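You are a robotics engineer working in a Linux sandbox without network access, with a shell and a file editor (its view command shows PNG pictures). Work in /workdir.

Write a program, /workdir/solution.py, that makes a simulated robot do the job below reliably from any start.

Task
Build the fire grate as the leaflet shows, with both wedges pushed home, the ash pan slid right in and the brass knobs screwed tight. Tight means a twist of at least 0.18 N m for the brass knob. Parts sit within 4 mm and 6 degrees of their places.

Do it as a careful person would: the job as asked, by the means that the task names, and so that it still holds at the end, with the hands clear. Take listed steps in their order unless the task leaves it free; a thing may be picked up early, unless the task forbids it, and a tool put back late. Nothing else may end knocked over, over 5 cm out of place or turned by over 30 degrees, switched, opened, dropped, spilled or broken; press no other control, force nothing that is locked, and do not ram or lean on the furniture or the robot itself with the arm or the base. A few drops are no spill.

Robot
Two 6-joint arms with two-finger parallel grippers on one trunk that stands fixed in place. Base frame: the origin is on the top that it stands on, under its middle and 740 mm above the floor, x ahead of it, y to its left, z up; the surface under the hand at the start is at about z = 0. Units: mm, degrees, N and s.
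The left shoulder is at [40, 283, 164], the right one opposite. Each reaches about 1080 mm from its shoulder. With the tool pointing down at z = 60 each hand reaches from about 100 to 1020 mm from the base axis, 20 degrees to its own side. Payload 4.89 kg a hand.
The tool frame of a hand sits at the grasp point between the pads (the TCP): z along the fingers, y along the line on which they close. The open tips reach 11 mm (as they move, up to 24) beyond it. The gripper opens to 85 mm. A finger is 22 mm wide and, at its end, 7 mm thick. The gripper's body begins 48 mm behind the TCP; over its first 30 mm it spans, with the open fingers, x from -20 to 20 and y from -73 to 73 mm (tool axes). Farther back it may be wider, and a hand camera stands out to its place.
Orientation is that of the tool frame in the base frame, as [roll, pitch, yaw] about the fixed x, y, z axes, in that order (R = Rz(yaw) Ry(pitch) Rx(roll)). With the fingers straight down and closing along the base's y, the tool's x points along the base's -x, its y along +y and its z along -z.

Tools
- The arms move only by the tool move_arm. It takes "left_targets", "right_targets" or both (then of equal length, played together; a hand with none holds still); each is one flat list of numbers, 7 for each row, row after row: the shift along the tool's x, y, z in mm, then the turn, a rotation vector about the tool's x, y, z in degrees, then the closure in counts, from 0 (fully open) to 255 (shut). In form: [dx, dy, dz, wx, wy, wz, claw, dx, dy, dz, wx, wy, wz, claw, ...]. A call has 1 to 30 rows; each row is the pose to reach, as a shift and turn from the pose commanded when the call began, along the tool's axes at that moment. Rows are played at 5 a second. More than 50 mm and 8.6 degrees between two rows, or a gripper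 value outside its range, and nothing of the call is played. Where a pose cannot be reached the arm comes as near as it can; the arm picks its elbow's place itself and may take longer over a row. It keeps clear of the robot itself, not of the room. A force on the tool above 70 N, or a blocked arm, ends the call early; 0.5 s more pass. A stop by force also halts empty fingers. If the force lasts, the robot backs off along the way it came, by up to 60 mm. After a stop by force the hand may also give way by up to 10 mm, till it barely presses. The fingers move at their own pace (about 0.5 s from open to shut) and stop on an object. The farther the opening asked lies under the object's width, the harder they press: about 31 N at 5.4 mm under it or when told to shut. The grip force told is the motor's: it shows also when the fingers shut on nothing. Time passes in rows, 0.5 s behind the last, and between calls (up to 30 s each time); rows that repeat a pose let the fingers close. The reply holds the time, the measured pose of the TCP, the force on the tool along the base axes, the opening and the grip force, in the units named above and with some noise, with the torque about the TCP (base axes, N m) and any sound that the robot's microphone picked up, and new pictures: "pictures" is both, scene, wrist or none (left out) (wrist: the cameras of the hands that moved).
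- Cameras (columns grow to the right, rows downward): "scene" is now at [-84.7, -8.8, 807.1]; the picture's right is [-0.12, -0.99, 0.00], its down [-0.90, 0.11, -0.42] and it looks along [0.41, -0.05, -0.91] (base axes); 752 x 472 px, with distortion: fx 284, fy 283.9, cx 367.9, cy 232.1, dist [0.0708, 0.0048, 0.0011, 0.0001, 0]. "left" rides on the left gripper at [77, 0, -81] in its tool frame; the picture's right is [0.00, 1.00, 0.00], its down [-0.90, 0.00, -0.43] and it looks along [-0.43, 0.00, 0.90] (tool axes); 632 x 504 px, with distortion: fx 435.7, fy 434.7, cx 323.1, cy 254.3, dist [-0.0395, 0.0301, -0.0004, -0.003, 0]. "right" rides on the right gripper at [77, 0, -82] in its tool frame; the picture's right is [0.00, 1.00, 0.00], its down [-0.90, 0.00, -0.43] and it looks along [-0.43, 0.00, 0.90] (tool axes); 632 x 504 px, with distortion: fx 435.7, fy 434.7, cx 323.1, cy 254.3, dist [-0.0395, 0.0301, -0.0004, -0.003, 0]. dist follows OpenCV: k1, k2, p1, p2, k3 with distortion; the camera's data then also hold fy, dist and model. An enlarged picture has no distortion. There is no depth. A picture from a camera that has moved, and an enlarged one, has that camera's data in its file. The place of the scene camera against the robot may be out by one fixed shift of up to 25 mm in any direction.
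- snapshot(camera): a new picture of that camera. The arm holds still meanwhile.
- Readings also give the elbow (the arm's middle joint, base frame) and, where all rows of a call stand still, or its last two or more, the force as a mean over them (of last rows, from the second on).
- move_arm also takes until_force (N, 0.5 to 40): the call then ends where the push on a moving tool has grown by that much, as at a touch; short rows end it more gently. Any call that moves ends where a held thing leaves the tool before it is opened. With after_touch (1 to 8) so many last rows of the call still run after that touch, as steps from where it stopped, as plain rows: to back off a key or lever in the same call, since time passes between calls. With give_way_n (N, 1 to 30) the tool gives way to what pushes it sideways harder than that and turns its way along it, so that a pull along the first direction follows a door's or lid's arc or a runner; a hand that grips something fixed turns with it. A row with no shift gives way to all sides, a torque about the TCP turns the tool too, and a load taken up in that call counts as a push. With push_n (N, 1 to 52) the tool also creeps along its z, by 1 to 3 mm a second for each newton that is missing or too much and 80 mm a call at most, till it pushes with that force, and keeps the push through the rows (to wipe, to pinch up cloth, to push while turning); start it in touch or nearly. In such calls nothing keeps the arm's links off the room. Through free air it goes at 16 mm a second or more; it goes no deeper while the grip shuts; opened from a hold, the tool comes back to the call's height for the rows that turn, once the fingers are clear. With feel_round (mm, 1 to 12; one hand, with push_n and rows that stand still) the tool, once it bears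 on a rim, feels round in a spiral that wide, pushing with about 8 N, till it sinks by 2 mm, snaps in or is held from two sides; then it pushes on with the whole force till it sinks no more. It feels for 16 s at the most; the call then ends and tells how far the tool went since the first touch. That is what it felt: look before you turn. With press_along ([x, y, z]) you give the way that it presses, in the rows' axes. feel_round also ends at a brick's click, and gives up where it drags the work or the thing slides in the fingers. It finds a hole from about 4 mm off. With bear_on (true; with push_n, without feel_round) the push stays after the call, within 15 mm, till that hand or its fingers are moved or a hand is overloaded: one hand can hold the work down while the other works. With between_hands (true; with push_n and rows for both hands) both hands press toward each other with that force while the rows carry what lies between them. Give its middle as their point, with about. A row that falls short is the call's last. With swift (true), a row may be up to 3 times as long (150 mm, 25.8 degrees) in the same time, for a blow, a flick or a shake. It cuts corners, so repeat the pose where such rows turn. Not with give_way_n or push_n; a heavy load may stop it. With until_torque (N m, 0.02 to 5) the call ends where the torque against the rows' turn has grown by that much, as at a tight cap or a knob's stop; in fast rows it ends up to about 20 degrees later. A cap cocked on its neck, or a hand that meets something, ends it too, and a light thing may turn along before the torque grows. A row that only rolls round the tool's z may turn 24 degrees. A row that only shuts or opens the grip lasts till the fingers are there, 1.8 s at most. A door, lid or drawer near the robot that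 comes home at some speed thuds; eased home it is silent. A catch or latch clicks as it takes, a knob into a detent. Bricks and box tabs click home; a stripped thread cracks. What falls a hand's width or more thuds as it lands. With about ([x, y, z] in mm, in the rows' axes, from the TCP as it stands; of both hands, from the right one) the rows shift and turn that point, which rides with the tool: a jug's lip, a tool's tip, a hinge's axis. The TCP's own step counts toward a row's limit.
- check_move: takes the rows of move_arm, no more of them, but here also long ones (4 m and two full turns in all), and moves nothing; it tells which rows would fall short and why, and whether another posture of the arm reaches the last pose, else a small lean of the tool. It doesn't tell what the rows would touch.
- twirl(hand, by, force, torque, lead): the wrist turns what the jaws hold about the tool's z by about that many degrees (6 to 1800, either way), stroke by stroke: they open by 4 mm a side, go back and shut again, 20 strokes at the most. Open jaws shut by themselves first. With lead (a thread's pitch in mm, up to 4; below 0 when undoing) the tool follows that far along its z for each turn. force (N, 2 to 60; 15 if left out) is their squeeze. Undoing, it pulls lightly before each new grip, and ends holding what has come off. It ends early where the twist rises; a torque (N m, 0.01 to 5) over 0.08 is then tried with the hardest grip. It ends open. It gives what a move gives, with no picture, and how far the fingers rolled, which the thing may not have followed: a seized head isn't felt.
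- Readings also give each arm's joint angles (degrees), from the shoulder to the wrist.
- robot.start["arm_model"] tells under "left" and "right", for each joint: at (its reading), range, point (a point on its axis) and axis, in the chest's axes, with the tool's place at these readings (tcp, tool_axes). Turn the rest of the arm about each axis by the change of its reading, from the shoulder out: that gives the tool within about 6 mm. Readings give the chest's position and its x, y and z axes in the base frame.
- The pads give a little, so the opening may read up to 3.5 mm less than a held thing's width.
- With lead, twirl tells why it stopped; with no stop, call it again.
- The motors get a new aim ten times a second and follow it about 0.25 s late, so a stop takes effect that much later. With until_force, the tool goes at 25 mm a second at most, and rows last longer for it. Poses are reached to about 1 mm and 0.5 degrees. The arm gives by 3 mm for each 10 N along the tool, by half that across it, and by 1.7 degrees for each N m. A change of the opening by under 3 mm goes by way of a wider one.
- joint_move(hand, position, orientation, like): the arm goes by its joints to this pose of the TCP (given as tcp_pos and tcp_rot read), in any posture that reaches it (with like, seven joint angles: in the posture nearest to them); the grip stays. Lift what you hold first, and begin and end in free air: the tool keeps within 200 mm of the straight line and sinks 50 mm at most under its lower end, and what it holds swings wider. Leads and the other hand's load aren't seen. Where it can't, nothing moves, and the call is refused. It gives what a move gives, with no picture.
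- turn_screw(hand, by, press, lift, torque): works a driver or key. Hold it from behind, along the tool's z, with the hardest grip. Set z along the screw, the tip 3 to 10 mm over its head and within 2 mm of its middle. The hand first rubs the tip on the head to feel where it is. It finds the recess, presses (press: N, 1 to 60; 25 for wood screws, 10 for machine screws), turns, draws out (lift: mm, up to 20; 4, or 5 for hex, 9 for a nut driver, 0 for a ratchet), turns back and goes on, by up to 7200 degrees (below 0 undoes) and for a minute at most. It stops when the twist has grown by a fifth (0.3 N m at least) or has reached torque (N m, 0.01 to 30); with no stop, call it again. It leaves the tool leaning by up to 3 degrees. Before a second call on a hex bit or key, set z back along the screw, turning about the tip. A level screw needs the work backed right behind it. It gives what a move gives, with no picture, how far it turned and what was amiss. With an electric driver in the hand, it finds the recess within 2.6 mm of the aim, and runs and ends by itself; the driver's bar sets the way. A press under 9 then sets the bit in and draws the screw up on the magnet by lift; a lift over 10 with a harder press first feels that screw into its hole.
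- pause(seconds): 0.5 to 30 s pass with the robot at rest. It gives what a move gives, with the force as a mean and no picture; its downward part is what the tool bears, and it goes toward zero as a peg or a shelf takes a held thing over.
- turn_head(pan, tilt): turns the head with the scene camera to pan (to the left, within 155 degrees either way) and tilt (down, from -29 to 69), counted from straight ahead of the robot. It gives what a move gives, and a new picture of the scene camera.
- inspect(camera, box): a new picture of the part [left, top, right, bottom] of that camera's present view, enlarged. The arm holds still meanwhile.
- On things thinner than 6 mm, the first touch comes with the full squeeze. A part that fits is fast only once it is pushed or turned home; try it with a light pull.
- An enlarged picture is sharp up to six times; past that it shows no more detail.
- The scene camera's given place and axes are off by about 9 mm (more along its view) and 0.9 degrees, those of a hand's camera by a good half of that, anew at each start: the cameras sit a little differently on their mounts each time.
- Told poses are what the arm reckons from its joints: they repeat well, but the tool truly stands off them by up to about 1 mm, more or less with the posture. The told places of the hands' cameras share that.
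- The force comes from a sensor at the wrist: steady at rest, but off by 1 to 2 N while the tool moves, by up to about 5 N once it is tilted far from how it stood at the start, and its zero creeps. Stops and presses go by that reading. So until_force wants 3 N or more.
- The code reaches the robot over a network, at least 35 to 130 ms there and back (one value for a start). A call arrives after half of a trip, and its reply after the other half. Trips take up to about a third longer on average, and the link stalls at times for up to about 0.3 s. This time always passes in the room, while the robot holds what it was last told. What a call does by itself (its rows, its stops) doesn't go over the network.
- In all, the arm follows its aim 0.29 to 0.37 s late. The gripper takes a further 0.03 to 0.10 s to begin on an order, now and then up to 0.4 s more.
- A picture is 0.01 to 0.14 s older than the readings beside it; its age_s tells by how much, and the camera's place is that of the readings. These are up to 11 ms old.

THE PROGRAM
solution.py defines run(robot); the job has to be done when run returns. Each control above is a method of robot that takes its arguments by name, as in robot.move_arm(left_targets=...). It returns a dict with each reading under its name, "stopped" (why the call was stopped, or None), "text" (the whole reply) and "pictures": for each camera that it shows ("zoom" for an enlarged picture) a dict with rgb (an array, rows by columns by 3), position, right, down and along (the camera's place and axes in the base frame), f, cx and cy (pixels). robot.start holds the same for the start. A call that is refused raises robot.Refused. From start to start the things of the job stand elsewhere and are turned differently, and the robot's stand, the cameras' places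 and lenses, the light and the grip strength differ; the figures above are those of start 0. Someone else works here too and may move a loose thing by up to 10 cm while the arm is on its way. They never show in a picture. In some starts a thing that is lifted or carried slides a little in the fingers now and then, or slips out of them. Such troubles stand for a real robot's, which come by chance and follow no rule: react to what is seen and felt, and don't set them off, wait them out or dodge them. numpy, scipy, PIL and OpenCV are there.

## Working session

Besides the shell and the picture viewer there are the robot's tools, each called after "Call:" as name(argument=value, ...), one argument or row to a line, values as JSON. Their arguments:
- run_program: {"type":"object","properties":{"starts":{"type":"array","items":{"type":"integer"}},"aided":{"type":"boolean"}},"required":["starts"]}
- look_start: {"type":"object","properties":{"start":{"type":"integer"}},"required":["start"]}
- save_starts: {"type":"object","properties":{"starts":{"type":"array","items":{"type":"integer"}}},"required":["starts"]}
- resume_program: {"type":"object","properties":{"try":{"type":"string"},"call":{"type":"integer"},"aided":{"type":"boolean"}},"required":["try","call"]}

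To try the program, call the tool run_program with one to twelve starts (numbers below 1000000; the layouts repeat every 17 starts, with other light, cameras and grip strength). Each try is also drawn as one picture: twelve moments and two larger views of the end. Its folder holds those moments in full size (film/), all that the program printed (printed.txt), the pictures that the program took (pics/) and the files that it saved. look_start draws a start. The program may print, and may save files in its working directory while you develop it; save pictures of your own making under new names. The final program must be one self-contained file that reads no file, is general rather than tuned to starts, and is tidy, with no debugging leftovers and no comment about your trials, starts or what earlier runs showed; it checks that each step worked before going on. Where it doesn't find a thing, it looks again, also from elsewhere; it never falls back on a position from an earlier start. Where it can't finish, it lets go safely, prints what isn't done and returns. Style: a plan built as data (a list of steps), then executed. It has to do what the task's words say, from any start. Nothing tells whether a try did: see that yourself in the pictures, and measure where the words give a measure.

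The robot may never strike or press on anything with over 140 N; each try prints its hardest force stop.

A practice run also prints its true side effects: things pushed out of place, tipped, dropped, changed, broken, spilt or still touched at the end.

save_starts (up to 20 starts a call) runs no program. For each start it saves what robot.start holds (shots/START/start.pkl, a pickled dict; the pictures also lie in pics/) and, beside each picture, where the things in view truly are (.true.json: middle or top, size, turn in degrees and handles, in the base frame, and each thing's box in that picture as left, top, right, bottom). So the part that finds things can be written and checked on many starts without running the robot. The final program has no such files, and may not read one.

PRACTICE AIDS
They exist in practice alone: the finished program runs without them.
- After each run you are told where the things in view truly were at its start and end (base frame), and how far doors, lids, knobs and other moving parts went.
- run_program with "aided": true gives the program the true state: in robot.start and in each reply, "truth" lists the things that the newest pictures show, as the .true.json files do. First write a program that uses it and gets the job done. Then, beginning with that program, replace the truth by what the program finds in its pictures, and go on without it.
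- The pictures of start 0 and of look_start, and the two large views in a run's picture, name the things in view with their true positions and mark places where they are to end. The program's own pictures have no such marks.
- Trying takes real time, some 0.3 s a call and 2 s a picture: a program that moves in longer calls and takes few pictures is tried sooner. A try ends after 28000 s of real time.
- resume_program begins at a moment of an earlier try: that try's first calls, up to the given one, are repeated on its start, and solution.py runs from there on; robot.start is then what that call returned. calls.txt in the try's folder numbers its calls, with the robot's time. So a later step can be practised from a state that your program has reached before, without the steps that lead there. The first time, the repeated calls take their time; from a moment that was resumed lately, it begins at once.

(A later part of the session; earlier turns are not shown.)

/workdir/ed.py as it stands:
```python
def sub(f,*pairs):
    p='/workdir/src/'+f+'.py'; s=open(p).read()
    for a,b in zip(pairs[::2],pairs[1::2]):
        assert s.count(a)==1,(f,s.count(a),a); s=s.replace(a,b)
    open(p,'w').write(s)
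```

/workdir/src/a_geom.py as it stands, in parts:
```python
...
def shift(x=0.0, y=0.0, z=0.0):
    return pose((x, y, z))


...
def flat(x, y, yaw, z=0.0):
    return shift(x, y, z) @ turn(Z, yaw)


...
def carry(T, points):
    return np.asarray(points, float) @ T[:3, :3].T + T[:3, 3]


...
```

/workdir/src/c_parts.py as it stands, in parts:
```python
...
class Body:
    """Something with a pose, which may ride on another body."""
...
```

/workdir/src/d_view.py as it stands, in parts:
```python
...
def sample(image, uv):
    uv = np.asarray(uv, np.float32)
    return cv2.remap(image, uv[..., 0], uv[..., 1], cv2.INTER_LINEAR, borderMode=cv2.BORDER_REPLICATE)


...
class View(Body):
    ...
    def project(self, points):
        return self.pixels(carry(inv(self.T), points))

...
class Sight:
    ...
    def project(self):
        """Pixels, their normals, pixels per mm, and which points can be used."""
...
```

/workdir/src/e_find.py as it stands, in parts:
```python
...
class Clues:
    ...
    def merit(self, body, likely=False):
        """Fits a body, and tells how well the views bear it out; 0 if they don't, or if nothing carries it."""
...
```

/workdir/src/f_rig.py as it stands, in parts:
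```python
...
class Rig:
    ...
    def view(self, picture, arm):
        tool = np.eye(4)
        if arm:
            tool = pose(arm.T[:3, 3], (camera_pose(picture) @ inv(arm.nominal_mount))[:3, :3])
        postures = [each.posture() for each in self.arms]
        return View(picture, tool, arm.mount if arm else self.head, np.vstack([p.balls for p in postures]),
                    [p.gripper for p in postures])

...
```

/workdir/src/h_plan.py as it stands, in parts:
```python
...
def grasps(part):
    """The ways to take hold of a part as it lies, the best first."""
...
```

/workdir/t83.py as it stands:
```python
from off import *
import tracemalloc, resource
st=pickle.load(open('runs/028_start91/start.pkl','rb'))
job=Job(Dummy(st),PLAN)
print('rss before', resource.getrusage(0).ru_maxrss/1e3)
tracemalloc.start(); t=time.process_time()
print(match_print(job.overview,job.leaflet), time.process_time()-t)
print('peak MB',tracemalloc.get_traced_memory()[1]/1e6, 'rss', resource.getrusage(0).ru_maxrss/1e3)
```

```bash
cd /workdir/src; cat h_plan.py i_hands.py
```

```text
# ---------------------------------------------------------------------------
# Choosing a hand and a grasp
# ---------------------------------------------------------------------------

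# A place to pinch a part: the fingers close along the y of `at`, and their tips go `depth` beyond it.
# The hand may be turned about that y by up to `swing`.
Pinch = namedtuple("Pinch", "at width depth cost swing", defaults=[180])
# `take` and `hold` are the tool's pose in the part's axes before and after the fingers have closed.
Grasp = namedtuple("Grasp", "take hold width steady cost")
# The poses of a part on its way to somewhere, the first of them in free air. A narrow way needs a steady grasp.
Way = namedtuple("Way", "poses cost narrow", defaults=[True])
Move = namedtuple("Move", "part arm grasp opening lift way cost")

ENDWISE, EDGEWISE = turn(Z, 90), turn(X, 90)


def pinches(width, depth, places, facing=np.eye(4)):
    return [Pinch(shift(x, y, z) @ facing, width, depth, cost) for x, y, z, cost in places]


def along(offsets, z, per_mm, cost=0.0):
    return [(x, 0, z, cost + per_mm * abs(x)) for x in sorted({s * x for x in offsets for s in (-1, 1)})]


PINCHES = {
    "bar": (pinches(11.8, 6, along((0, 12, 23, 34, 45), 10, 0.03)) + pinches(11.8, 12, along((71,), 30, 0.07))
            + pinches(11.8, 1, along((0, 23), 10, 0.03, 1.5))),
    "keeper": pinches(22.6, 4, along((0, 15.5, 31, 46.5), 4, 0.08)),
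    "wedge": pinches(13.4, 6, [(-2, 0, 9, 0)]),
    "fireback": pinches(5, 10, along((0, 20), 64, 0.08)) + pinches(5, 0, along((0, 20), 64, 0.08, 1.5)),
    "pan": pinches(14, 10, [(0, -73.3, 14, 0)], ENDWISE),
    "post": pinches(11.6, 14, [(0, 0, 88, 0)]) + pinches(11.6, 14, [(0, 0, 88, 0)], ENDWISE),
    "plain rail": pinches(11.4, 5, along((0, 15.5, 46.5), 6, 0.08)),
    "twisted rail": pinches(11, 3, along((0, 15, 30), 3, 0.08)),
    "knob": [Pinch(flat(0, 0, yaw, 20.4), 28, depth, cost)
             for yaw in range(0, 180, 30) for depth, cost in ((12, 0), (7, 2))],
}
# Pinches that only serve to get a part out of an awkward place or pose.
MAKESHIFTS = {
    "bar": (pinches(14.6, 5, along((33, 45), 7.3, 0.05), EDGEWISE)
            + pinches(9.6, 5, along((0, 14), 9.8, 0, 2), EDGEWISE)),
    "keeper": pinches(22.6, 4, along((75, 100), 4, 0.08)) + pinches(8, 8, along((0, 35), 4, 0), EDGEWISE),
    "wedge": pinches(5.2, 4, [(30, 0, 4.5, 1)]) + pinches(10.7, 4, [(30, 0, 5.3, 1)], EDGEWISE),
    "fireback": pinches(77, 4, along((99,), 38.4, 0), EDGEWISE),
    "pan": [Pinch(shift(0, 58.9, 19), 3, 10, 2, swing=45)],
    "post": [Pinch(flat(0, 0, yaw, z), width, 5, cost) for yaw in (0, 90)
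             for z, width, cost in ((40, 11.6, 1), (75, 11.6, 1), (14, 11.6, 3), (121, 5.8, 4))],
    "plain rail": pinches(11.4, 5, along((77.5, 95), 6, 0.08)) + pinches(10.5, 5, along((0, 35), 5.8, 0), EDGEWISE),
    "twisted rail": pinches(8.2, 6, along((73, 95), 6, 0.05)) + pinches(11, 6, along((0, 30), 6, 0), EDGEWISE),
    "knob": [Pinch(flat(0, 0, yaw, -4), 17.8, 7, 0) for yaw in range(0, 180, 30)],
}
PITCHES = sorted(range(-165, 181, 15), key=abs)
ROLLS = {"bar": (0, -10, 10, -20, 20),
         **dict.fromkeys(("keeper", "wedge", "post", "plain rail", "twisted rail"), (0, -15, 15, -28, 28))}
ROLLING = ("post", "knob")
HELD_SQUARELY = ("knob", "twisted rail")
PAD = 11.0
APPROACH, RETREAT, ELBOW_ROOM = 75, 80, 50
# How far a part is lifted straight up, and then back along the fingers.
LIFTS = ((30, 30), (30, 10), (85, 10), (18, 10), (8, 5))
BASE_ROOM = 116


def squaring(part):
    """The turn about its own axis that closing fingers give to a part that can roll."""
    return turn(Z, heading(part.T[2]) if part.kind in ROLLING and abs(part.T[2, 2]) < 0.9 else 0)


def grasps(part):
    """The ways to take hold of a part as it lies, the best first."""
    spin = squaring(part)
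    T, found, proper = part.T @ spin, [], PINCHES[part.kind]
    for (index, pinch), pitch, roll in product(enumerate(proper + MAKESHIFTS.get(part.kind, [])), PITCHES,
                                               ROLLS.get(part.kind, (0,))):
        square = pinch.at @ turn(Y, pitch)
        slope, cant, upright, height = (T @ square)[2]
        lean = math.degrees(math.acos(np.clip(upright, -1, 1)))
        if lean < 50 and abs(pitch) <= pinch.swing:
            height -= 1.5 + (pinch.width / 2 + 11) * abs(cant + math.sin(math.radians(roll)))
            edge = PAD * (np.clip(height / (pinch.depth * upright + PAD * abs(slope)), 0.2, 1) if lean > 25 else 1)
            depth = min(pinch.depth, (height - edge * abs(slope)) / upright)
            cost = pinch.cost + 0.05 * lean + 0.25 * abs(roll) + 0.3 * (pinch.depth - depth) - 2 * min(depth, 0)
            steady = index < len(proper) and (roll == 0 or part.kind == "bar")
            steady &= pitch == 0 or part.kind not in HELD_SQUARELY
            for flip in (0, 180) if depth > -2 else ():
                tool = flat(np.sign(slope) * (PAD - edge), 0, flip, finger_reach(pinch.width) - depth) @ DOWN
                found.append(Grasp(spin @ square @ turn(X, roll) @ tool, square @ tool, pinch.width, steady, cost))
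    return sorted(found, key=lambda grasp: grasp.cost)


def second_grasps(kind, hold, width):
    """The good grasps that are left for the other hand while one holds a part."""
    fingers = gripper(hold, width + 10)
    for grasp in free_grasps(kind):
        if -0.8 < hold[:3, 2] @ grasp.take[:3, 2] < 0.5 and all(
                separation(gripper(grasp.take @ shift(z=-back), grasp.width + play), fingers, 5) > 4.5
                for back, play in ((0, 0), (0, 22), (25, 22), (APPROACH, 22))):
            yield grasp


@lru_cache(maxsize=None)
def free_grasps(kind):
    """The grasps with which a hand takes a part over; the pan's wall serves when the pan has to be turned upright."""
    return [grasp for grasp in grasps(Body(kind, shift(z=100))) if (grasp.cost < 2.4 if grasp.steady else kind == "pan")]


def lifting(tool, lift):
    return [pose(offset) @ tool for offset in lift]


def stepped(poses, step):
    """The poses, with others between them at about the given spacing."""
    shares = [np.arange(0, 1, step / (gap(A, B)[0] + 1)) for A, B in zip(poses, poses[1:])]
    return [between(A, B, share) for A, B, each in zip(poses, poses[1:], shares) for share in each] + [poses[-1]]


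class Planner(Bench):
    def __init__(self, robot):
        super().__init__(robot)
        self.failed = []

    def room_for(self, arm, postures, part=None):
        room = 10.0
        for posture in postures:
            room = self.clearance(posture, arm.other.base, [part], room) if room > 0 else room
        return room

    def lifts(self, part, tool):
        """Series of shifts that bring a part up; one that lies by an arm's base is first drawn out from there."""
        offsets = np.vstack([(carry(part.T, part.shape.cloud) - arm.kinematics.root) * (1, 1, 0) for arm in self.arms])
        nearest = offsets[np.linalg.norm(offsets, axis=1).argmin()]
        out = BASE_ROOM * unit(nearest) - nearest
        sidelong = [(up * Z, up * Z + out, 45 * Z + out) for up in (12, 24) if out @ nearest > 0]
        return sidelong + [(up * Z, up * Z - back * tool[:3, 2]) for up, back in LIFTS]

    def weigh(self, part, arm, grasp, ways):
        """The best move with this hand and grasp, or None. Without any ways, the part is only lifted."""
        tool, width, load = part.T @ grasp.take, grasp.width, (part.kind, inv(grasp.hold))
        if not grasp.steady and any(way.narrow for way in ways):
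            return None
        failures = [gap(T, tool) for other, T in self.failed if other is arm]
        if arm.kinematics.joints(tool) is None or sum(distance < 60 for distance, _ in failures) > 1:
            return None
        if separation(gripper(part.T @ grasp.hold, width + 2), part, 1) < 0:
            return None
        for play in (22, 14, 9, 5):
            taking = [Posture(arm, tool @ shift(z=-back), width + play) for back in (0, 12, 25, 50, APPROACH)]
            room = self.room_for(arm, taking, part)
            if room > play / 4:
                break
        if room < 0.7 or separation(taking[0].gripper, part, 1) < 0:
            return None
        for lift in self.lifts(part, tool):
            lifted = [Posture(arm, T, width, load) for T in lifting(tool, lift)]
            if self.room_for(arm, lifted[1:], part) > 4:
                break
        else:
            return None
        cost = grasp.cost + 2 / room + 5 / play + 3 * sum(sum(failure) < 25 for failure in failures)
        move, best = Move(part, arm, grasp, min(OPEN, width + play), lift, None, cost), None
        for way in ways or [Way([lifted[-1].bodies[1].T], 0)]:
            tools = [P @ grasp.hold for P in way.poses]
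            if best and best.cost < cost + way.cost + 0.5 or any(arm.kinematics.joints(T) is None for T in tools):
                continue
            placing = [Posture(arm, tools[-1], width + 6), *(Posture(arm, T, width) for T in stepped(tools, 20)),
                       Posture(arm, tools[0], width, load), Posture(arm, tools[-1] @ shift(z=-RETREAT), width + 6)]
            room = min(self.room_for(arm, placing, part), 8 * placing[0].gripper.lowest, 8 * taking[0].gripper.lowest)
            stand = room > 0.7 and next(self.stands_clear_of(arm.other, taking + lifted), None)
            if stand and any(self.stands_clear_of(arm.other, placing)):
                stretch = sum(max(0, 50 - p.q[2]) + 3 * max(0, p.q[0] - 50) for p in (taking[0], placing[0]))
                total = (cost + way.cost + 2 / room + 0.05 * stretch + 0.002 * abs(taking[0].q[5] - placing[0].q[5])
                         + 0.004 * (taking[0].q[0] + placing[0].q[0]) + (stand is not arm.other.stands[0]))
                if best is None or total < best.cost:
                    best = move._replace(way=way, cost=total)
        return best

    def choose(self, parts, ways):
        """The best move that brings one of the parts along one of the ways, or None."""
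        best = None
        for part in parts:
            for grasp, arm in product(grasps(part), self.arms):
                if best and best.cost < grasp.cost + 1.5:
                    break
                move = self.weigh(part, arm, grasp, ways)
                if move and (best is None or move.cost < best.cost):
                    best = move
        return best

    # Passing a part from hand to hand

    def meeting_poses(self, giver, hold, take):
        """Poses for a part at which both hands point about equally far down, preferably not over the frame."""
        up, sideways = -unit(hold[:3, 2] + take[:3, 2]), giver.side * unit(take[:3, 2] - hold[:3, 2])
        axes = pose((hold[:3, 3] + take[:3, 3]) / 2, np.c_[np.cross(sideways, up), sideways, up])
        spots = sorted(product((300, 400, 500), (-260, -130, 0, 130, 260), (0, -30, 30), (130, 230)),
                       key=lambda s: s[3] + abs(s[2]) - min(250, math.dist(s[:2], self.frame.middle[:2])))
        return [flat(*spot) @ inv(axes) for spot in spots]

    def meeting(self, part, giver, hold, width, ways):
        """Where a hand can hold out a part, and the other hand's move from there; or None."""
        taker, found, before = giver.other, None, (part.local, part.on)
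        for grasp in takewhile(lambda _: not found, second_grasps(part.kind, hold, width)):
            approach = [grasp.take @ shift(z=-back) for back in (0, 25, APPROACH, 2 * APPROACH)]
            for T in self.meeting_poses(giver, hold, grasp.take):
                giving = Posture(giver, T @ hold, width, (part.kind, inv(hold)))
                leaving = Posture(giver, T @ hold @ shift(z=-RETREAT), width + 10)
                if min(self.clearance(p, taker.base, [part]) for p in (giving, leaving)) > 15 and all(
                        self.clearance(p, giving.balls, [part]) > 10 and self.clearance(giving, p.balls, [part]) > 10
                        for p in (Posture(taker, T @ each, grasp.width + 22) for each in approach)):
                    part.put(T)
                    move = self.weigh(part, taker, grasp, ways)
                    found = move and (T, move)
                    break
        part.local, part.on = before
        return found

    def choose_giver(self, parts, ways):
        """A move that lifts one of the parts so that the other hand can take it along one of the ways, or None."""
        for part in parts:
            moves = (self.weigh(part, arm, grasp, []) for grasp in grasps(part)
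                     if any(second_grasps(part.kind, grasp.hold, grasp.width)) for arm in self.arms)
            for move in sorted(islice(filter(None, moves), 24), key=lambda move: move.cost):
                if self.meeting(part, move.arm, move.grasp.hold, move.grasp.width, ways):
                    return move
        return None

    # Setting a part aside

    def free_spots(self, part, shunned=(), upright=True):
        """Ways to set a part down on the bare table, within easy reach; upright, or else as it lies."""
        rest = (np.eye(4) if upright else pose(R=part.T[:3, :3]) @ squaring(part)) @ pose(-part.shape.middle)
        rest = raised(rest, -Body(part.kind, rest).lowest)
        berths = {**{body: 20 for body in self.bodies if body is not part}, **dict.fromkeys(shunned, ELBOW_ROOM)}
        spots = sorted(product(range(170, 640, 35), range(-490, 491, 35)),
                       key=lambda p: math.hypot(p[0] - 380, 0.6 * p[1]) + 0.3 * math.dist(p, part.middle[:2]))
        ways, taken = [], []
        for spot, yaw in product(spots, (0, 90, 45, 135)):
            trial = Body(part.kind, flat(*spot, yaw) @ rest)
            corners = carry(inv(self.table.T) @ trial.T, trial.shape.corners)
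            if (len(taken) < 14 and all(math.dist(spot, other) > 90 or yaw != turned for other, turned in taken)
                    and np.all(np.abs(corners[:, :2]) < self.table.shape.half[:2] - 40)
                    and all(separation(trial, other, mm) >= mm for other, mm in berths.items())
                    and self.handy(trial, part)):
                taken.append((spot, yaw))
                for T in (trial.T, flat(*spot, yaw + 180) @ rest):
                    ways.append(Way([raised(T, 60), raised(T, 20), T], 0.1 * len(taken), narrow=False))
        if not ways:
            raise Trouble(f"there is no free spot for the {part.kind}")
        return ways

    def handy(self, trial, part):
        """Whether a hand could take the part by its best grasp, if it lay as `trial` does."""
        return any(self.room_for(arm, [Posture(arm, trial.T @ grasp.take, grasp.width + 14)], part) > 4
                   for grasp in grasps(trial)[:2] for arm in self.arms)


# ---------------------------------------------------------------------------
# Taking, passing and putting down
# ---------------------------------------------------------------------------

EMPTY = 1.0
# How far a part can roll and yaw between the pads, which flat faces cannot.
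WOBBLE = {"twisted rail": (25, 8), "pan": (10, 3)}
TOPPLING = ("post", "fireback")


class Handler(Planner):
    def __init__(self, robot):
        super().__init__(robot)
        self.current = self.frame
        self.taken_from = None

    def open_wide(self, arm):
        """Takes the fingers out of the camera's way, if there is room."""
        if arm.jaws < OPEN and self.clearance(Posture(arm, arm.T, OPEN), arm.other.posture().whole) > 3:
            self.set_jaws(arm, OPEN)

    def hover(self, move):
        part, arm, grasp = move[:3]
        self.tell(move)  #DBG
        self.current, tool = part, part.T @ grasp.take
        lifted = [Posture(arm, T, grasp.width, (part.kind, inv(grasp.hold))) for T in lifting(tool, move.lift)]
        if self.room_for(arm, [Posture(arm, tool @ shift(z=-APPROACH), OPEN)]) < 5:
            self.set_jaws(arm, move.opening)
        self.travel(arm, tool @ shift(z=-APPROACH), [Posture(arm, tool, move.opening), *lifted])

    def refit_part(self, part, views):
        """Corrects the place of a part that lies still."""
        before = part.local
        share = settle(sights_of(views, [part], self.bodies), sliding(part, 3, 5))
        if share < CERTAIN:
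            part.local = before
            share = refit(views, [part], self.bodies, 8, 8)
        self.note('look', views, [part], round(share, 2), untwist(inv(before) @ part.local))  #DBG
        if share < BORNE_OUT:
            part.local = before
            if sum(s.matches()[1] for s in sights_of(views, [part], self.bodies)) > 15:
                raise Trouble(f"the {part.kind} is not where it was")

    def grip(self, move):
        part, arm, grasp = move[:3]
        tool, arm.jaws = part.T @ grasp.take, move.opening
        self.follow(arm, [tool @ shift(z=-42)], pace=0.5)
        self.touch(arm, tool, 6, step=5)
        self.say(arm, 'down', untwist(inv(tool) @ arm.T))  #DBG
        if gap(arm.T, tool)[0] > 2.5:
            raise Trouble(f"the fingers met something on their way to the {part.kind}")
        self.set_jaws(arm, 0)
        if abs(arm.opening - grasp.width) > 4 or arm.opening < EMPTY:
            raise Trouble(f"the fingers closed to {arm.opening:.1f} mm on the {part.kind}")
        x, _, z = (inv(arm.T) @ tool)[:3, 3]
        part.local, part.on, arm.held = shift(x, 0, z) @ inv(grasp.hold), arm, part

    def take(self, move):
        """Grips and lifts a part, and looks whether one that is held far from its middle has sagged."""
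        part, arm, grasp = move[:3]
        self.failed.append((arm, part.T @ grasp.take))
        self.hover(move)
        self.refit_part(part, [self.snap(arm)])
        self.grip(move)
        self.taken_from = part.T
        self.haunts.append(Body(part.kind, part.T))
        stopped = self.play(arm, stepped([arm.aim, *lifting(arm.aim, move.lift)], 6), until_force=16)["stopped"]
        if stopped:
            raise Trouble(f"the {part.kind} did not come up ({stopped})")
        self.failed.pop()
        self.say(arm, 'lifted')  #DBG
        if math.dist(part.middle[:2], arm.T[:2, 3]) > 42:
            self.measure_grip(arm, [self.snap(arm), self.zoom(part.middle, 450)], BORNE_OUT)

    def measure_grip(self, arm, views, least):
        """Measures how the held part sits in the fingers, allowing for a slide. False if it is not seen there."""
        part, fits, (roll, yaw) = arm.held, [], WOBBLE.get(arm.held.kind, (0, 0))
        before, pads = part.local, inv(part.local) @ shift(z=finger_reach(arm.opening) - 6)
        for doubt, (mm, degrees) in enumerate(((0, 0), (12, 20), (35, 100))):
            if doubt < 2 or max(fits)[0] < 0.7:
                part.local = before
                if doubt:
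                    slide = Slack(part, (mm, 0, mm, roll, degrees, yaw), pads)
                    scan(sights_of(views, [part], self.bodies), slide, 2.5 * doubt, 125 * degrees + 500 * roll)
                sights = sights_of(views, [part], self.bodies)
                adjust(sights, [Slack(part, (1, 0.5, 1, 0.5 + roll / 10, 2, 0.5 + yaw / 10), pads)])
                fits.append((support(sights) - 0.05 * doubt, doubt, part.local))
        share, _, part.local = max(fits)
        self.note('grip', views, [part, self.frame], [round(float(f[0]), 2) for f in fits], untwist(inv(pads) @ inv(before) @ part.local @ pads))  #DBG
        if share < least:
            part.local = before
        return share >= least

    def check_grip(self, arm, views):
        if arm.opening < EMPTY or not self.measure_grip(arm, views, 0.52):
            raise Trouble(f"the {arm.held.kind} is not seen in the fingers")

    def release(self, arm):
        arm.held = self.taken_from = None
        self.set_jaws(arm, float(arm.opening) + 7)
        self.follow(arm, [self.withdrawn(arm, RETREAT)], pace=0.7)
        self.open_wide(arm)

    def let_go(self, arm, on=None):
        arm.held.put(arm.held.T, on)
        self.release(arm)

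    def put_down(self, arm, places):
        """Leaves the held part in the first of these resting poses where the hand has room. False if there is none."""
        part = arm.held
        for place in places:
            tool = place @ inv(part.local)
            down, above = Posture(arm, tool, arm.opening + 6), raised(tool, 55)
            if min(self.room_for(arm, [down, arm.posture(above)]), down.gripper.lowest + 3) > 0:
                self.travel(arm, above, [arm.posture(tool)])
                self.touch(arm, raised(tool, -4), 6, step=5)
                self.let_go(arm)
                part.put(place)
                return True
        return False

    def hand_over(self, first, ways):
        """Lifts a part with one hand and takes it with the other. Returns the other hand's move."""
        part, giver, taker = first.part, first.arm, first.arm.other
        self.take(first)
        for _ in range(3):
            meeting = self.meeting(part, giver, inv(part.local), first.grasp.width, ways)
            if not meeting:
                break
            offer, move = meeting
            self.tell(move)  #DBG
            self.travel(giver, offer @ inv(part.local))
            if not self.reach(taker, offer @ move.grasp.take @ shift(z=-2 * APPROACH)):
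                break
            self.check_grip(giver, [self.snap(giver), self.snap(taker), self.zoom(part.middle, 350)])
            if max(np.divide(gap(part.T @ move.grasp.take, offer @ move.grasp.take), (15, 10))) < 1:
                self.grip(move)
                self.release(giver)
                return move
        raise Trouble(f"the {part.kind} cannot be passed to the other hand")

    def pick_up(self, parts, ways, pass_upright=True):
        """Gets one of the parts into a hand that can bring it along one of the ways. Returns the move, or None."""
        move = self.choose(parts, ways)
        if move:
            self.take(move)
            return move
        first = self.choose_giver([part for part in parts if pass_upright or part.T[2, 2] < 0.9], ways)
        return first and self.hand_over(first, ways)

    def shift_aside(self, part, shunned=()):
        """Moves a part to a free spot where it is easy to take, upright if that can be done. False if no hand can."""
        for upright, allowed in ((True, part.kind not in TOPPLING), (False, part.T[2, 2] < 0.9)):
            ways = self.free_spots(part, shunned, upright) if allowed else []
            move = ways and self.pick_up([part], ways)
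            if move:
                if not self.put_down(move.arm, [way.poses[-1] for way in (move.way, *ways)]):
                    raise Trouble(f"there is no room to put the {part.kind} down")
                self.search_around(part.middle)
                return True
        return False

    # After trouble

    def unload(self, arm):
        """Leaves the held part where it rests, or else puts it back, on a free spot or, at worst, straight down."""
        part = arm.held
        self.set_jaws(arm, 0)
        if arm.opening < EMPTY:
            arm.held = None
            self.lose(part)
            return
        if min(part.lowest, separation(part, self.frame, 9)) > 3:
            places = [self.taken_from] * (self.taken_from is not None) + [w.poses[-1] for w in self.free_spots(part)]
            if self.put_down(arm, places):
                return
            while not self.touch(arm, raised(arm.aim, -60), 5, step=5) and arm.T[2, 3] > 0:
                pass
        self.let_go(arm)

    def free_hands(self):
        """Leaves both hands empty and parked."""
        for arm in sorted(self.arms, key=lambda arm: arm.held is not None):
            if arm.held:
                self.unload(arm)
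            elif arm.T[2, 3] < 70 or self.clearance(arm.posture(), arm.other.posture().whole) < 12:
                self.set_jaws(arm, max(arm.jaws, float(arm.opening) + 7 * (arm.jaws == 0)))
                self.touch(arm, self.withdrawn(arm, 60), 12, step=5)
        for arm in sorted(self.arms, key=lambda arm: -arm.T[2, 3]):
            self.park(arm)
            self.open_wide(arm)
```

```bash
cd /workdir/src; cat j_job.py
```

```text
# ---------------------------------------------------------------------------
# Building the grate
# ---------------------------------------------------------------------------

# For each kind of part: how far above its place it can first touch, and the turns that leave it the same.
ENTRY = {"bar": 9, "keeper": 29, "fireback": 42, "post": 38, "plain rail": 67, "twisted rail": 21, "knob": 10}
ALIKE = {"bar": 180, "keeper": 180, "fireback": 180, "post": 90, "plain rail": 180, "twisted rail": 180, "knob": 30}
# How far off its place a part may look, and how far short of it one may be that is in but not yet home.
LEEWAY = (5.0, 5.0, 2.8)
SHORT = {"wedge": (-22, 0, 0), "pan": (0, -75, 3), "knob": (0, 0, 5)}
PECKS = ((0, 0), (0, 0), (1.2, 0), (-1.2, 0), (0, 1.2), (0, -1.2))
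WEDGE_PECKS = (0, 0, 0.6, -0.6, 1.2, -1.2, 1.8, -1.8)
# How far past the leaflet's place a wedge is pushed, so that its taper takes up most of the play in the lug.
WEDGE_BITE = 2.6
THREAD, THREAD_PITCH, TIGHT = 6.2, 1.0, 0.3
PAN_HANDLE_END, PAN_TILTS, PAN_SAGS = 106.8, (0, 8, 16, 22, 28, 34, 40), (0, 5, 10, 15, 20)
MOST_ATTEMPTS = 8


class Job(Handler):
    def __init__(self, robot, plan):
        super().__init__(robot)
        self.plan, self.done, self.watcher = plan, {}, None
        self.haunts += [Body(step.kind, step.goal, self.frame) for step in plan if not step.finishing]

    # What is where

    def occupant(self, step):
        """The part that sits in a step's place, or None."""
        alike, short = ALIKE.get(step.kind, 360), np.array(SHORT.get(step.kind, (0, 0, 0)))
        for part in self.parts(step.kind):
            L, corners = inv(self.frame.T @ step.goal) @ part.T, part.shape.corners
            off = carry(L @ turn(Z, -alike * round(heading(L[:3, 0]) / alike)), corners) - corners
            if part.on not in self.arms and np.all(np.abs(off - short / 2) < LEEWAY + 0.6 * np.abs(short)):
                return part
        return None

    def undone(self):
        return [step for step in self.plan if self.done.get(step.name) not in self.bodies]

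    def loose(self, kind=None):
        fitted = [self.occupant(step) for step in self.plan]
        return [part for part in self.parts(kind) if part not in fitted]

    def strays(self):
        """The loose parts that lie in the frame or against it or another part, the topmost first."""
        found = [part for part in self.loose()
                 if np.all(np.abs(carry(inv(self.frame.T), part.middle)[:2]) < (SIDE, SLOT))
                 or any(separation(part, other, 2) < 2 for other in (self.frame, *self.parts()) if other is not part)]
        return sorted(found, key=lambda part: -part.middle[2])

    # Measuring at the frame

    def watch(self, arm, point, tools):
        """Has the other hand look at a point from the side, clear of these poses of the working hand."""
        across = heading(tools[0][:3, 1])
        bearings = [across + angle for angle in (30, -30, 150, -150)]
        twirled = [tools[-1] @ turn(Z, yaw) for yaw in range(45, 360, 45) if self.current.kind == "knob"]
        postures = [arm.posture(T) for T in (*tools, *twirled, tools[-1] @ shift(z=-RETREAT))]
        found = self.aim_camera(arm.other, point, bearings, 35, 280 + self.current.shape.radius / 2, postures)
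        self.watcher = arm.other if found else None

    def dismiss_watcher(self):
        watcher, self.watcher = self.watcher, None
        for stand in self.stands_clear_of(watcher, [watcher.other.posture()]) if watcher else ():
            if self.reach(watcher, stand.gripper.T):
                break

    def close_views(self, arm, part):
        """Pictures of a part over or on the frame, with the frame fitted to them."""
        width, before = 220 + 1.6 * part.shape.radius, self.frame.T
        views = [self.snap(arm), self.zoom(part.middle, width)]
        views += [self.zoom(part.middle, width, self.watcher)] if self.watcher else []
        self.frame.local = flat(*before[:2, 3], heading(before[:3, 0]))
        scan(sights_of(views, [self.frame], self.bodies), sliding(self.frame, 8, 3), 2)
        sights = sights_of(views, [self.frame], self.bodies)
        adjust(sights, [Slack(self.frame, (3, 3, 0.7, 0.1, 0.1, 1.5)),
                        *(Slack(view, (1.5, 1.5, 1.5, 0.05, 0.05, 0.1)) for view in views[1:])])
        print('     frame', untwist(inv(before) @ self.frame.T), [round(support([s]), 2) for s in sights], *[untwist(v.local)[:3] for v in views[1:]])  #DBG
        if support(sights) < 0.5:
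            self.frame.local = before
            raise Trouble("the frame is not where it was")
        return views

    def measure_seat(self, arm, step, part):
        """Looks how a part sits, and returns its offset from its place."""
        views, fits, short = self.close_views(arm, part), [], np.abs(SHORT.get(part.kind, (0, 0, 0)))
        scan(sights_of(views, [part], self.bodies), Slack(part, (*short / 2, 0, 0, 0)), 2)
        L, rises = inv(step.goal) @ part.local, short[2] > 0
        for seated in (False, True):
            part.local = step.goal @ (flat(*L[:2, 3], heading(L[:3, 0]), rises * L[2, 3]) if seated else L)
            sights = sights_of(views, [part], self.bodies)
            slack = Slack(part, (2, 2, 2 * rises, 0, 0, 1)) if seated else floating(part, 2, 1)
            adjust(sights, [slack], (4, 2.5, 1.5, 1))
            fits.append((support(sights) + 0.07 * seated, seated, part.local))
        share, _, part.local = max(fits)
        self.note('seat', views, [part, self.frame], [round(f[0], 2) for f in fits], untwist(inv(self.frame.T @ step.goal) @ part.T))  #DBG
        if share < 0.55 or self.occupant(step) is not part:
            raise Trouble(f"the {part.kind} is not seen in its place")
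        return carry(inv(self.frame.T @ step.goal), part.T[:3, 3])

    def lean_of_posts(self, views, goal):
        """How a rail or a knob has to be shifted and turned, in the frame's axes, to meet the tops of the posts."""
        posts = [post for post in self.parts("post") if post.on is self.frame]
        for post in posts:
            adjust(sights_of(views, [post], self.bodies), [Slack(post, (0.1, 0.1, 0.3, 0.3, 0.3, 2), shift(z=20))])
        left, right = sorted((carry(post.local, 125 * Z)[:2] for post in posts), key=lambda top: top[0])
        x, y = left + (right - left) * (goal[0, 3] + SIDE) / (2 * SIDE)
        return flat(x, y, heading(right - left)) @ shift(*-goal[:2, 3])

    def line_up(self, arm, *ways):
        """Looks, and returns the tool's poses for the first of the held part's ways (in the frame's axes) with room."""
        part, lean = arm.held, np.eye(4)
        views = self.close_views(arm, part)
        self.check_grip(arm, views)
        if part.kind in ("plain rail", "twisted rail", "knob"):
            lean = self.lean_of_posts(views, ways[0][-1])
            print('     lean', (lean @ ways[0][-1] - ways[0][-1])[:2, 3], round(heading(lean[:3, 0]), 2))  #DBG
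        eccentric = np.linalg.norm(part.local[:2, 3]) + 25 * np.linalg.norm(part.local[:2, 2])
        for least, way in product((2.5, -1.5), ways) if part.kind != "knob" or eccentric < 5 else ():
            tools = [self.frame.T @ lean @ P @ inv(part.local) for P in way]
            if all(self.room_for(arm, [Posture(arm, T, arm.opening)]) > least for T in stepped(tools, 20)[::-1]):
                break
        else:
            raise Trouble(f"the {part.kind} has slid too far in the fingers")
        if any(ball_gap(arm.posture(T).whole, arm.other.posture().whole) < OTHER_ARM_MARGIN
               for T in (*tools, tools[-1] @ shift(z=-RETREAT))):
            self.dismiss_watcher()
        return tools

    # Bringing parts

    def fetch(self, kind, ways):
        """Brings a part to the start of one of the ways (in the frame's axes). Returns the arm and that way."""
        for again in range(5):
            strays, parts = self.strays(), self.loose(kind)
            if not parts:
                raise Trouble(f"no {kind} was found")
            if strays and strays[0].kind != kind and self.shift_aside(strays[0]):
                continue
            placed = [Way([self.frame.T @ P for P in way.poses], way.cost) for way in ways]
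            move = (self.pick_up([part for part in strays if part in parts], placed, pass_upright=again)
                    or self.pick_up(parts, placed, pass_upright=again))
            if move:
                arm, tools = move.arm, [P @ move.grasp.hold for P in move.way.poses]
                self.travel(arm, tools[0], [arm.posture(T) for T in tools])
                self.watch(arm, (move.part.middle + carry(move.way.poses[-1], move.part.shape.middle)) / 2, tools)
                return arm, [inv(self.frame.T) @ P for P in move.way.poses]
            beside = [other for other in self.loose()
                      if other not in parts and separation(parts[0], other, ELBOW_ROOM) < ELBOW_ROOM - 5]
            if not any(map(self.shift_aside, parts)) and again and not any(self.shift_aside(b, parts) for b in beside):
                break
        self.failed.clear()
        raise Trouble(f"no hand can bring the {kind} to its place")

    def lower(self, step, short):
        """Fetches a part and lowers it until it rests, at most `short` above its place. Returns the arm."""
        heights = ENTRY[step.kind] + 22, ENTRY[step.kind] + 5, 0
        arm, way = self.fetch(step.kind, [Way([raised(step.goal @ turn(Z, yaw), height) for height in heights],
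                                              yaw * (step.kind == "fireback") / 60)
                                          for yaw in range(0, 360, ALIKE[step.kind])])
        for peck in PECKS:
            above, entry, home = self.line_up(arm, [shift(*peck) @ P for P in way])
            self.follow(arm, [raised(entry, 10), entry], pace=0.4)
            if not self.touch(arm, raised(entry, -10), 7, step=2):
                self.touch(arm, raised(home, -3), 7, step=4)
            self.say(arm, 'in', untwist(inv(home) @ arm.T))  #DBG
            if arm.T[2, 3] - home[2, 3] <= short:
                return arm
            self.follow(arm, [raised(arm.aim, above[2, 3] - arm.aim[2, 3])], pace=0.3)
        raise Trouble(f"the {step.kind} does not go in")

    def creep(self, arm, direction, distance):
        """Pushes in small steps until the hand has gone that far or meets a firm stop. True at a stop."""
        start, force = arm.T[:3, 3], arm.force
        if distance > 5 and self.touch(arm, pose((distance - 3) * direction) @ arm.aim, 8):
            return True
        for _ in range(20):
            firm = (force - arm.force) @ direction > 4
            if firm or (arm.T[:3, 3] - start) @ direction > distance - 0.45:
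                self.say(arm, 'crept', round(distance, 1), round((arm.T[:3, 3] - start) @ direction, 1), firm)  #DBG
                return firm
            self.play(arm, [pose(0.4 * direction) @ arm.aim] * 2)
        return False

    def reach_over(self, step):
        """Brings a hand over the part that is in a step's place, with the other one watching. Returns the move."""
        part = self.occupant(step)
        move = self.choose([part], [Way([raised(part.T, 60), part.T], 0)])
        if move is None:
            raise Trouble(f"no hand can get at the {part.kind}")
        self.failed.append((move.arm, part.T @ move.grasp.take))
        self.hover(move)
        self.failed.pop()
        self.watch(move.arm, part.middle, [part.T @ move.grasp.take])
        return move

    def twirl(self, arm, degrees):
        """Screws a knob on by so many degrees at most. True if it came tight."""
        reply = self.call("twirl", hand=arm.hand, by=degrees, force=20, torque=TIGHT, lead=THREAD_PITCH)
        arm.aim = arm.T
        return "torque asked for" in reply["text"]

    # The kinds of step

    def set_in(self, step):
        arm = self.lower(step, 2.0)
        self.let_go(arm, self.frame)
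        self.measure_seat(arm, step, self.current)

    def start_wedge(self, step):
        stages = ((-36, 25), (-36, 1.8), (-32, 1.8), (-18, 1.8), (-10, 0.6), (WEDGE_BITE, 0.6))
        arm, way = self.fetch("wedge", [Way([step.goal @ shift(x, 0, z) for x, z in stages], 0)])
        for aside in WEDGE_PECKS:
            above, entry, *inside, home = self.line_up(arm, [shift(y=aside) @ P for P in way])
            self.follow(arm, [raised(entry, 10), entry], pace=0.4)
            if not any(self.touch(arm, tool, 6) for tool in inside):
                break
            self.say(arm, 'wedge caught', aside)  #DBG
            self.follow(arm, [entry, above], pace=0.2)
        else:
            raise Trouble("the wedge does not go in")
        inward = (self.frame.T @ step.goal)[:3, 0]
        self.creep(arm, inward, (home - arm.T)[:3, 3] @ inward - 0.2)
        self.let_go(arm, self.frame)
        self.measure_seat(arm, step, self.current)

    def push_wedge(self, step):
        """Measures how deep a wedge is in, and pushes it to its depth."""
        move, firm = self.reach_over(step), False
        inward = (self.frame.T @ step.goal)[:3, 0]
        for _ in range(6):
            short = WEDGE_BITE - self.measure_seat(move.arm, step, move.part)[0]
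            if -0.6 < short < (5 if firm else 0.6):
                return
            self.grip(move)
            firm = self.creep(move.arm, np.sign(short) * inward, abs(short))
            self.let_go(move.arm, self.frame)
        raise Trouble("the wedge does not come to rest in its place")

    def pan_way(self, tilt, sag=0):
        """The pan's way in, by its rear bottom edge.

        A tilt lifts the handle over what stands before the frame. A sag in the fingers is left for the table to take
        out, as the handle comes down while the rear edge rests on it.
        """
        lean = 24 * math.sin(math.radians(tilt))
        stages = ((-88 - lean, 80, tilt, 0), (-88 - lean, 26, tilt, 0), (-56 - lean, 9, tilt, 0), (-54, 3, tilt, 0),
                  (-32, 2, min(tilt, 13), sag), (-10, 2, min(tilt, 3), sag), (25, 1, 0, sag))
        handle = PINCHES["pan"][0].at
        return Way([shift(0, y, z) @ turn(X, -angle) @ shift(0, -60) @ handle @ turn(Y, droop) @ inv(handle)
                    for y, z, angle, droop in stages], 0)

    def clear_lane(self):
        """Chooses the tilt for the pan's way, and moves loose parts out of that way."""
        options, movable = [], [part for part in self.loose() if part.kind not in TOPPLING]
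        for tilt in PAN_TILTS:
            lane = [Body("pan", self.frame.T @ P) for P in stepped(self.pan_way(tilt).poses, 15)]
            inside = [body for body in self.bodies if self.frame not in (body, body.on) and body.kind != "pan"
                      and min(separation(pan, body, 6) for pan in lane) < (6 if body in movable else 4)]
            options.append((tilt / 8 + sum(3 if body in movable else 100 for body in inside), tilt, inside, lane))
        _, tilt, inside, lane = min(options, key=lambda option: option[0])
        if any(self.shift_aside(body, lane) for body in inside if body in movable):
            return self.clear_lane()
        return tilt

    def start_pan(self, step):
        least = self.clear_lane()
        arm, _ = self.fetch("pan", [self.pan_way(least)])
        ways = [self.pan_way(tilt, sag).poses for sag, tilt in product(PAN_SAGS, PAN_TILTS) if tilt >= least]
        tools = self.line_up(arm, *ways)
        self.follow(arm, tools[:1], pace=0.4)
        for done, tool in enumerate(tools[1:]):
            if self.touch(arm, tool, 8, step=5) and gap(arm.T, tool)[0] > 3:
                self.say(arm, 'pan stop', done, untwist(inv(tool) @ arm.T))  #DBG
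                self.follow(arm, tools[done::-1], pace=0.2)
                raise Trouble("the pan met something on its way in")
            self.say(arm, 'pan', done)  #DBG
        self.let_go(arm, self.frame)
        self.current.local = ways[0][-1]
        self.measure_seat(arm, step, self.current)

    def push_pan(self, step):
        """Pushes the pan against its stop, with shut fingers at its handle."""
        self.current = pan = self.occupant(step)
        short, options = -carry(inv(self.frame.T @ step.goal), pan.T[:3, 3])[1], []
        handle = pose(carry(pan.T, -PAN_HANDLE_END * Y) * (1, 1, 0), self.frame.T[:3, :3])
        for arm, lean, yaw in product(self.arms, (0, 15, -15, 30), (90, -90)):
            tool = shift(0, -PAD, 6 + abs(lean) / 6) @ turn(X, lean) @ flat(0, 0, yaw, finger_reach(0)) @ DOWN
            tools = [handle @ shift(y=y) @ tool @ shift(z=-back) for y, back in ((-7, RETREAT), (-7, 0), (short, 0))]
            room = self.room_for(arm, [Posture(arm, T, 0) for T in stepped(tools, 15)], pan)
            options.append((abs(lean) / 10 + math.dist(arm.T[:3, 3], pan.middle) / 200 + gap(arm.T, tools[0])[1] / 100
                            - room + 100 * (room <= 0), arm, tools))
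        _, arm, (above, behind, home) = min(options, key=lambda option: option[0])
        self.set_jaws(arm, 0)
        self.travel(arm, above, [arm.posture(behind), arm.posture(home)])
        self.watch(arm, pan.middle, [above, home, behind])
        if not self.touch(arm, behind, 6, step=5):
            self.touch(arm, pose(6 * handle[:3, 1]) @ home, 8, step=2)
        self.say(arm, 'pan home', untwist(inv(home) @ arm.T))  #DBG
        pan.put(self.frame.T @ step.goal @ shift(y=min(0, (arm.T - home)[:3, 3] @ handle[:3, 1])), self.frame)
        self.follow(arm, [behind, above], pace=0.6)
        self.open_wide(arm)
        if self.measure_seat(arm, step, pan)[1] < -1.5:
            raise Trouble("the pan stopped short")

    def start_knob(self, step):
        arm = self.lower(step, THREAD + 1.3)
        self.twirl(arm, 540)
        self.let_go(arm, self.frame)
        self.current.local = raised(step.goal, self.current.local[2, 3] - step.goal[2, 3])
        self.measure_seat(arm, step, self.current)

    def tighten_knob(self, step):
        """Screws a knob down until the twist says twice running that it is tight."""
        move = self.reach_over(step)
        arm, knob = move.arm, move.part
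        knob.put(pose(carry(self.frame.T @ step.goal, self.measure_seat(arm, step, knob)))
                 @ turn(Z, heading(knob.T[:3, 0])), self.frame)
        self.grip(move)
        tight = any(self.twirl(arm, 1200) and self.twirl(arm, 60) for _ in range(5))
        self.let_go(arm, self.frame)
        knob.local = step.goal
        if self.measure_seat(arm, step, knob)[2] > 1.5 or not tight:
            raise Trouble("the knob is not tight")

    # Working through the plan

    def perform(self, step):
        if step.finishing or not self.occupant(step):
            step.action(self, step)
        part = self.done[step.name] = self.occupant(step)
        print(f"{step.name}: {gap(part.T, self.frame.T @ step.goal)[0]:.1f} mm from its place")
        self.dismiss_watcher()

    def review(self, spot):
        """Frees the hands, and brings what is known about the things around a spot up to date."""
        self.watcher = None
        self.free_hands()
        self.take_stock(spot)
        loose = self.loose()
        for part in self.parts():
            part.put(part.T, None if part in loose else self.frame)
        self.done = {name: part for name, part in self.done.items() if part not in loose}

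    def attempt(self, action, *arguments):
        """Does something, and returns whether it went as planned."""
        try:
            action(*arguments)
        except Exception as fault:
            print("Trouble:", fault)
            self.blame(fault)  #DBG
            return False
        return True

    def carry_out(self):
        attempts, calm = Counter(), True
        while self.undone():
            if self.checkpoint(self.undone()[0], calm): return  #DBG
            calm = calm or self.attempt(self.review, self.current.middle)
            step = self.undone()[0]
            attempts[step.name] += 1
            if attempts[step.name] > MOST_ATTEMPTS:
                return
            calm = calm and self.attempt(self.perform, step)
            if not self.undone():
                calm = self.attempt(self.review, self.frame.middle)


# `goal` is a part's place in the frame's axes. A finishing step works on the part that is already there.
Step = namedtuple("Step", "name kind goal action finishing", defaults=[False])


def in_and_home(name, kind, goal, start, finish):
    return [Step(f"{name} in", kind, goal, start), Step(f"{name} home", kind, goal, finish, finishing=True)]


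PLAN = [
    *(Step(f"bar {n + 4}", "bar", flat(NOTCH * n, 0, 90, 43), Job.set_in) for n in (-3, 3, -2, 2, -1, 1, 0)),
    Step("keeper", "keeper", shift(z=57.7), Job.set_in),
    *in_and_home("left wedge", "wedge", flat(-147, 0, 0, 65.8), Job.start_wedge, Job.push_wedge),
    *in_and_home("right wedge", "wedge", flat(147, 0, 180, 65.8), Job.start_wedge, Job.push_wedge),
    Step("fireback", "fireback", shift(0, SLOT, 40), Job.set_in),
    *in_and_home("ash pan", "pan", shift(0, 12), Job.start_pan, Job.push_pan),
    Step("left post", "post", shift(-SIDE, FRONT, 18), Job.set_in),
    Step("right post", "post", shift(SIDE, FRONT, 18), Job.set_in),
    Step("plain rail", "plain rail", shift(0, FRONT, 80), Job.set_in),
    Step("twisted rail", "twisted rail", shift(0, FRONT, 126), Job.set_in),
    *in_and_home("left knob", "knob", shift(-SIDE, FRONT, 138), Job.start_knob, Job.tighten_knob),
    *in_and_home("right knob", "knob", shift(SIDE, FRONT, 138), Job.start_knob, Job.tighten_knob),
]


def run(robot):
    job = Job(robot, PLAN)
    if job.attempt(job.survey):
        job.carry_out()
    if not job.attempt(job.free_hands):
        job.attempt(job.free_hands)
    undone = [step.name for step in job.undone()]
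    print("Not done: " + ", ".join(undone) if undone else "The grate is built.")
```

```bash
cd /workdir; cat ed.py; python3 - <<'E'
from ed import sub
sub('d_view','''    x = rng.uniform(-1, 1, (12000, 3)) * (200, 200, 30)
    for spread in (8, 4, 2, 0):
        places = points @ Rotation.from_rotvec(-x * Z, degrees=True).as_matrix() + (x * (1, 1, 0))[:, None]
        seen = sample(darkness, view.project(carry(leaflet.T, places)))
        likeness = seen @ (ink - ink.mean()) / (len(ink) * ink.std() * seen.std(1) + 1e-6)
        best = x[np.argsort(-likeness)[:15]]
        x = np.r_[best, np.repeat(best, 20, 0) + rng.normal(size=(300, 3)) * spread * (1, 1, 0.3)]
    return leaflet.T @ flat(*best[0]), likeness.max()
''','''
    def likeness(x):
        places = points @ Rotation.from_rotvec(-x * Z, degrees=True).as_matrix() + (x * (1, 1, 0))[:, None]
        seen = sample(darkness, view.project(carry(leaflet.T, places)))
        return seen @ (ink - ink.mean()) / (len(ink) * ink.std() * seen.std(1) + 1e-6)

    x = rng.uniform(-1, 1, (12000, 3)) * (200, 200, 30)
    for spread in (8, 4, 2, 0):
        best = best_of(x, likeness)
        x = np.r_[best, np.repeat(best, 20, 0) + rng.normal(size=(300, 3)) * spread * (1, 1, 0.3)]
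    return leaflet.T @ flat(*best[0]), likeness(best)[0]
''','''        scores = np.concatenate([merit(chunk) for chunk in np.array_split(x, len(x) // 2000 + 1)])
        best = x[np.argsort(-scores)[:15]]
''','''        best = best_of(x, merit)
''','''def scan(sights, slack, tolerance, count=600):''','''def best_of(candidates, merit):
    """The fifteen best candidates, judged a few hundred at a time."""
    scores = np.concatenate([merit(chunk) for chunk in np.array_split(candidates, len(candidates) // 400 + 1)])
    return candidates[np.argsort(-scores)[:15]]


def scan(sights, slack, tolerance, count=600):''')
sub('h_plan','''    return [grasp for grasp in grasps(Body(kind, shift(z=100))) if (grasp.cost < 2.4 if grasp.steady else kind == "pan")]
''','''    aloft = Body(kind, shift(z=100))
    return [grasp for grasp in grasps(aloft) if (grasp.cost < 2.4 if grasp.steady else kind == "pan")]
''')
E
python3 t83.py; ls shots | tr '\n' ' '; ls runs/028_start*/search* | head -30
```

```text
def sub(f,*pairs):
    p='/workdir/src/'+f+'.py'; s=open(p).read()
    for a,b in zip(pairs[::2],pairs[1::2]):
        assert s.count(a)==1,(f,s.count(a),a); s=s.replace(a,b)
    open(p,'w').write(s)
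rss before 132.636
(array([[  1. ,   0. ,   0. , 472. ],
       [ -0. ,   1. ,   0. ,  67.9],
       [  0. ,   0. ,   1. ,   0. ],
       [  0. ,   0. ,   0. ,   1. ]]), np.float64(0.6168399911006786)) 0.764860041
peak MB 52.45518 rss 163.872
0 1 10 1000 1001 1002 1003 1004 1005 1006 1007 1008 1009 1010 1011 1012 1013 1014 1015 1016 11 12 13 14 15 16 2 3 4 5 6 7 77 8 82 85 9 runs/028_start82/search0224.pkl
runs/028_start85/search0431.pkl
runs/028_start89/search0320.pkl
runs/028_start90/search0501.pkl
runs/028_start96/search0543.pkl
```

```bash
cd /workdir; cat pr.sh; for s in 82 85 89 90 94 95 96 102; do echo "== $s"; grep -E "Trouble|@ |BUG|built|Not done|found|doubt|leaflet" runs/028_start$s/printed.txt | cut -c1-170; grep CK runs/028_start$s/printed.txt | tail -1; done
```

```text
#!/bin/bash
# usage: pr.sh run [from-pattern]
sed -n "/${2:-.}/,\$p" /workdir/runs/$1/printed.txt | grep -v '^ *$\|\] hardest press[^N]*N$' | grep -v '^  File\|^ *[~^]\|Traceback\|     frame \|  down \|  lifted \|: touch$' | tr -s ' ' | cut -c1-${W:-170}
== 82
   leaflet 0.68 50
Trouble: the fingers closed to 0.0 mm on the keeper
   @ 206 perform/set_in/lower/fetch/pick_up/take/grip 
   leaflet 0.68 4
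   doubt keeper [ 459. -447.    4.] 0.01 2.8
   found keeper 2.2 [ 463.8 -537.3    4.4] [-0. -0. -1.]
   leaflet 0.6 11
The grate is built.
CK 22 right knob home call 552 t 1321.6 cpu 94
== 85
   leaflet 0.68 3
Trouble: the pan met something on its way in
   @ 379 perform/start_pan 
   leaflet 0.69 4
Trouble: the left arm ended 68 mm short (stopped in row 8 (left hand): the held thing left the tool; the commanded pose is now the measured one)
   @ 413 perform/start_pan/fetch/travel/follow 
   leaflet 0.69 4
   found pan 2.49 [412.2 221.5  14.5] [-0. -0.  1.]
   leaflet 0.64 4
The grate is built.
CK 22 right knob home call 662 t 1698.1 cpu 105
== 89
   leaflet 0.65 28
Trouble: the wedge did not come up (stopped in row 13 (right hand): the held thing left the tool; the commanded pose is now the measured one)
   @ 301 perform/start_wedge/fetch/pick_up/take 
   leaflet 0.65 4
   found wedge 2.51 [ 381.8 -166.     9.1] [ 0. -0.  1.]
   leaflet 0.65 3
The grate is built.
CK 22 right knob home call 616 t 1651.8 cpu 122
== 90
   leaflet 0.69 14
Trouble: the fingers closed to 0.0 mm on the twisted rail
   @ 481 perform/set_in/lower/fetch/pick_up/take/grip 
   leaflet 0.59 8
   doubt twisted rail [ 275. -175.    6.] 0.0 0.9
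   found twisted rail 2.42 [ 201.8 -121.6    6.3] [-0.  0. -1.]
   leaflet 0.59 9
The grate is built.
CK 22 right knob home call 591 t 1544.8 cpu 102
== 94
   leaflet 0.68 14
   leaflet 0.6 9
The grate is built.
CK 22 right knob home call 574 t 1447.4 cpu 101
== 95
   leaflet 0.67 19
Trouble: the pan stopped short
   @ 392 perform/push_pan 
   leaflet 0.57 13
   leaflet 0.57 3
The grate is built.
CK 22 right knob home call 575 t 1279.5 cpu 96
== 96
   leaflet 0.66 12
Trouble: the twisted rail is not where it was
   @ 497 perform/set_in/lower/fetch/shift_aside/pick_up/take/refit_part 
   leaflet 0.62 6
   doubt twisted rail [ 178. -390.    6.] 0.59 1.3
Trouble: the right arm ended 164 mm short (stopped in row 5 (right hand): the held thing left the tool; the commanded pose is now the measured one)
   @ 523 perform/set_in/lower/fetch/shift_aside/put_down/travel/follow 
   leaflet 0.62 6
   found twisted rail 2.51 [ 202.4 -360.7    6.2] [ 0.  0. -1.]
   leaflet 0.62 6
The grate is built.
CK 22 right knob home call 661 t 1737.9 cpu 121
== 102
   leaflet 0.65 19
   leaflet 0.6 3
The grate is built.
CK 22 right knob home call 542 t 1381.6 cpu 85
```

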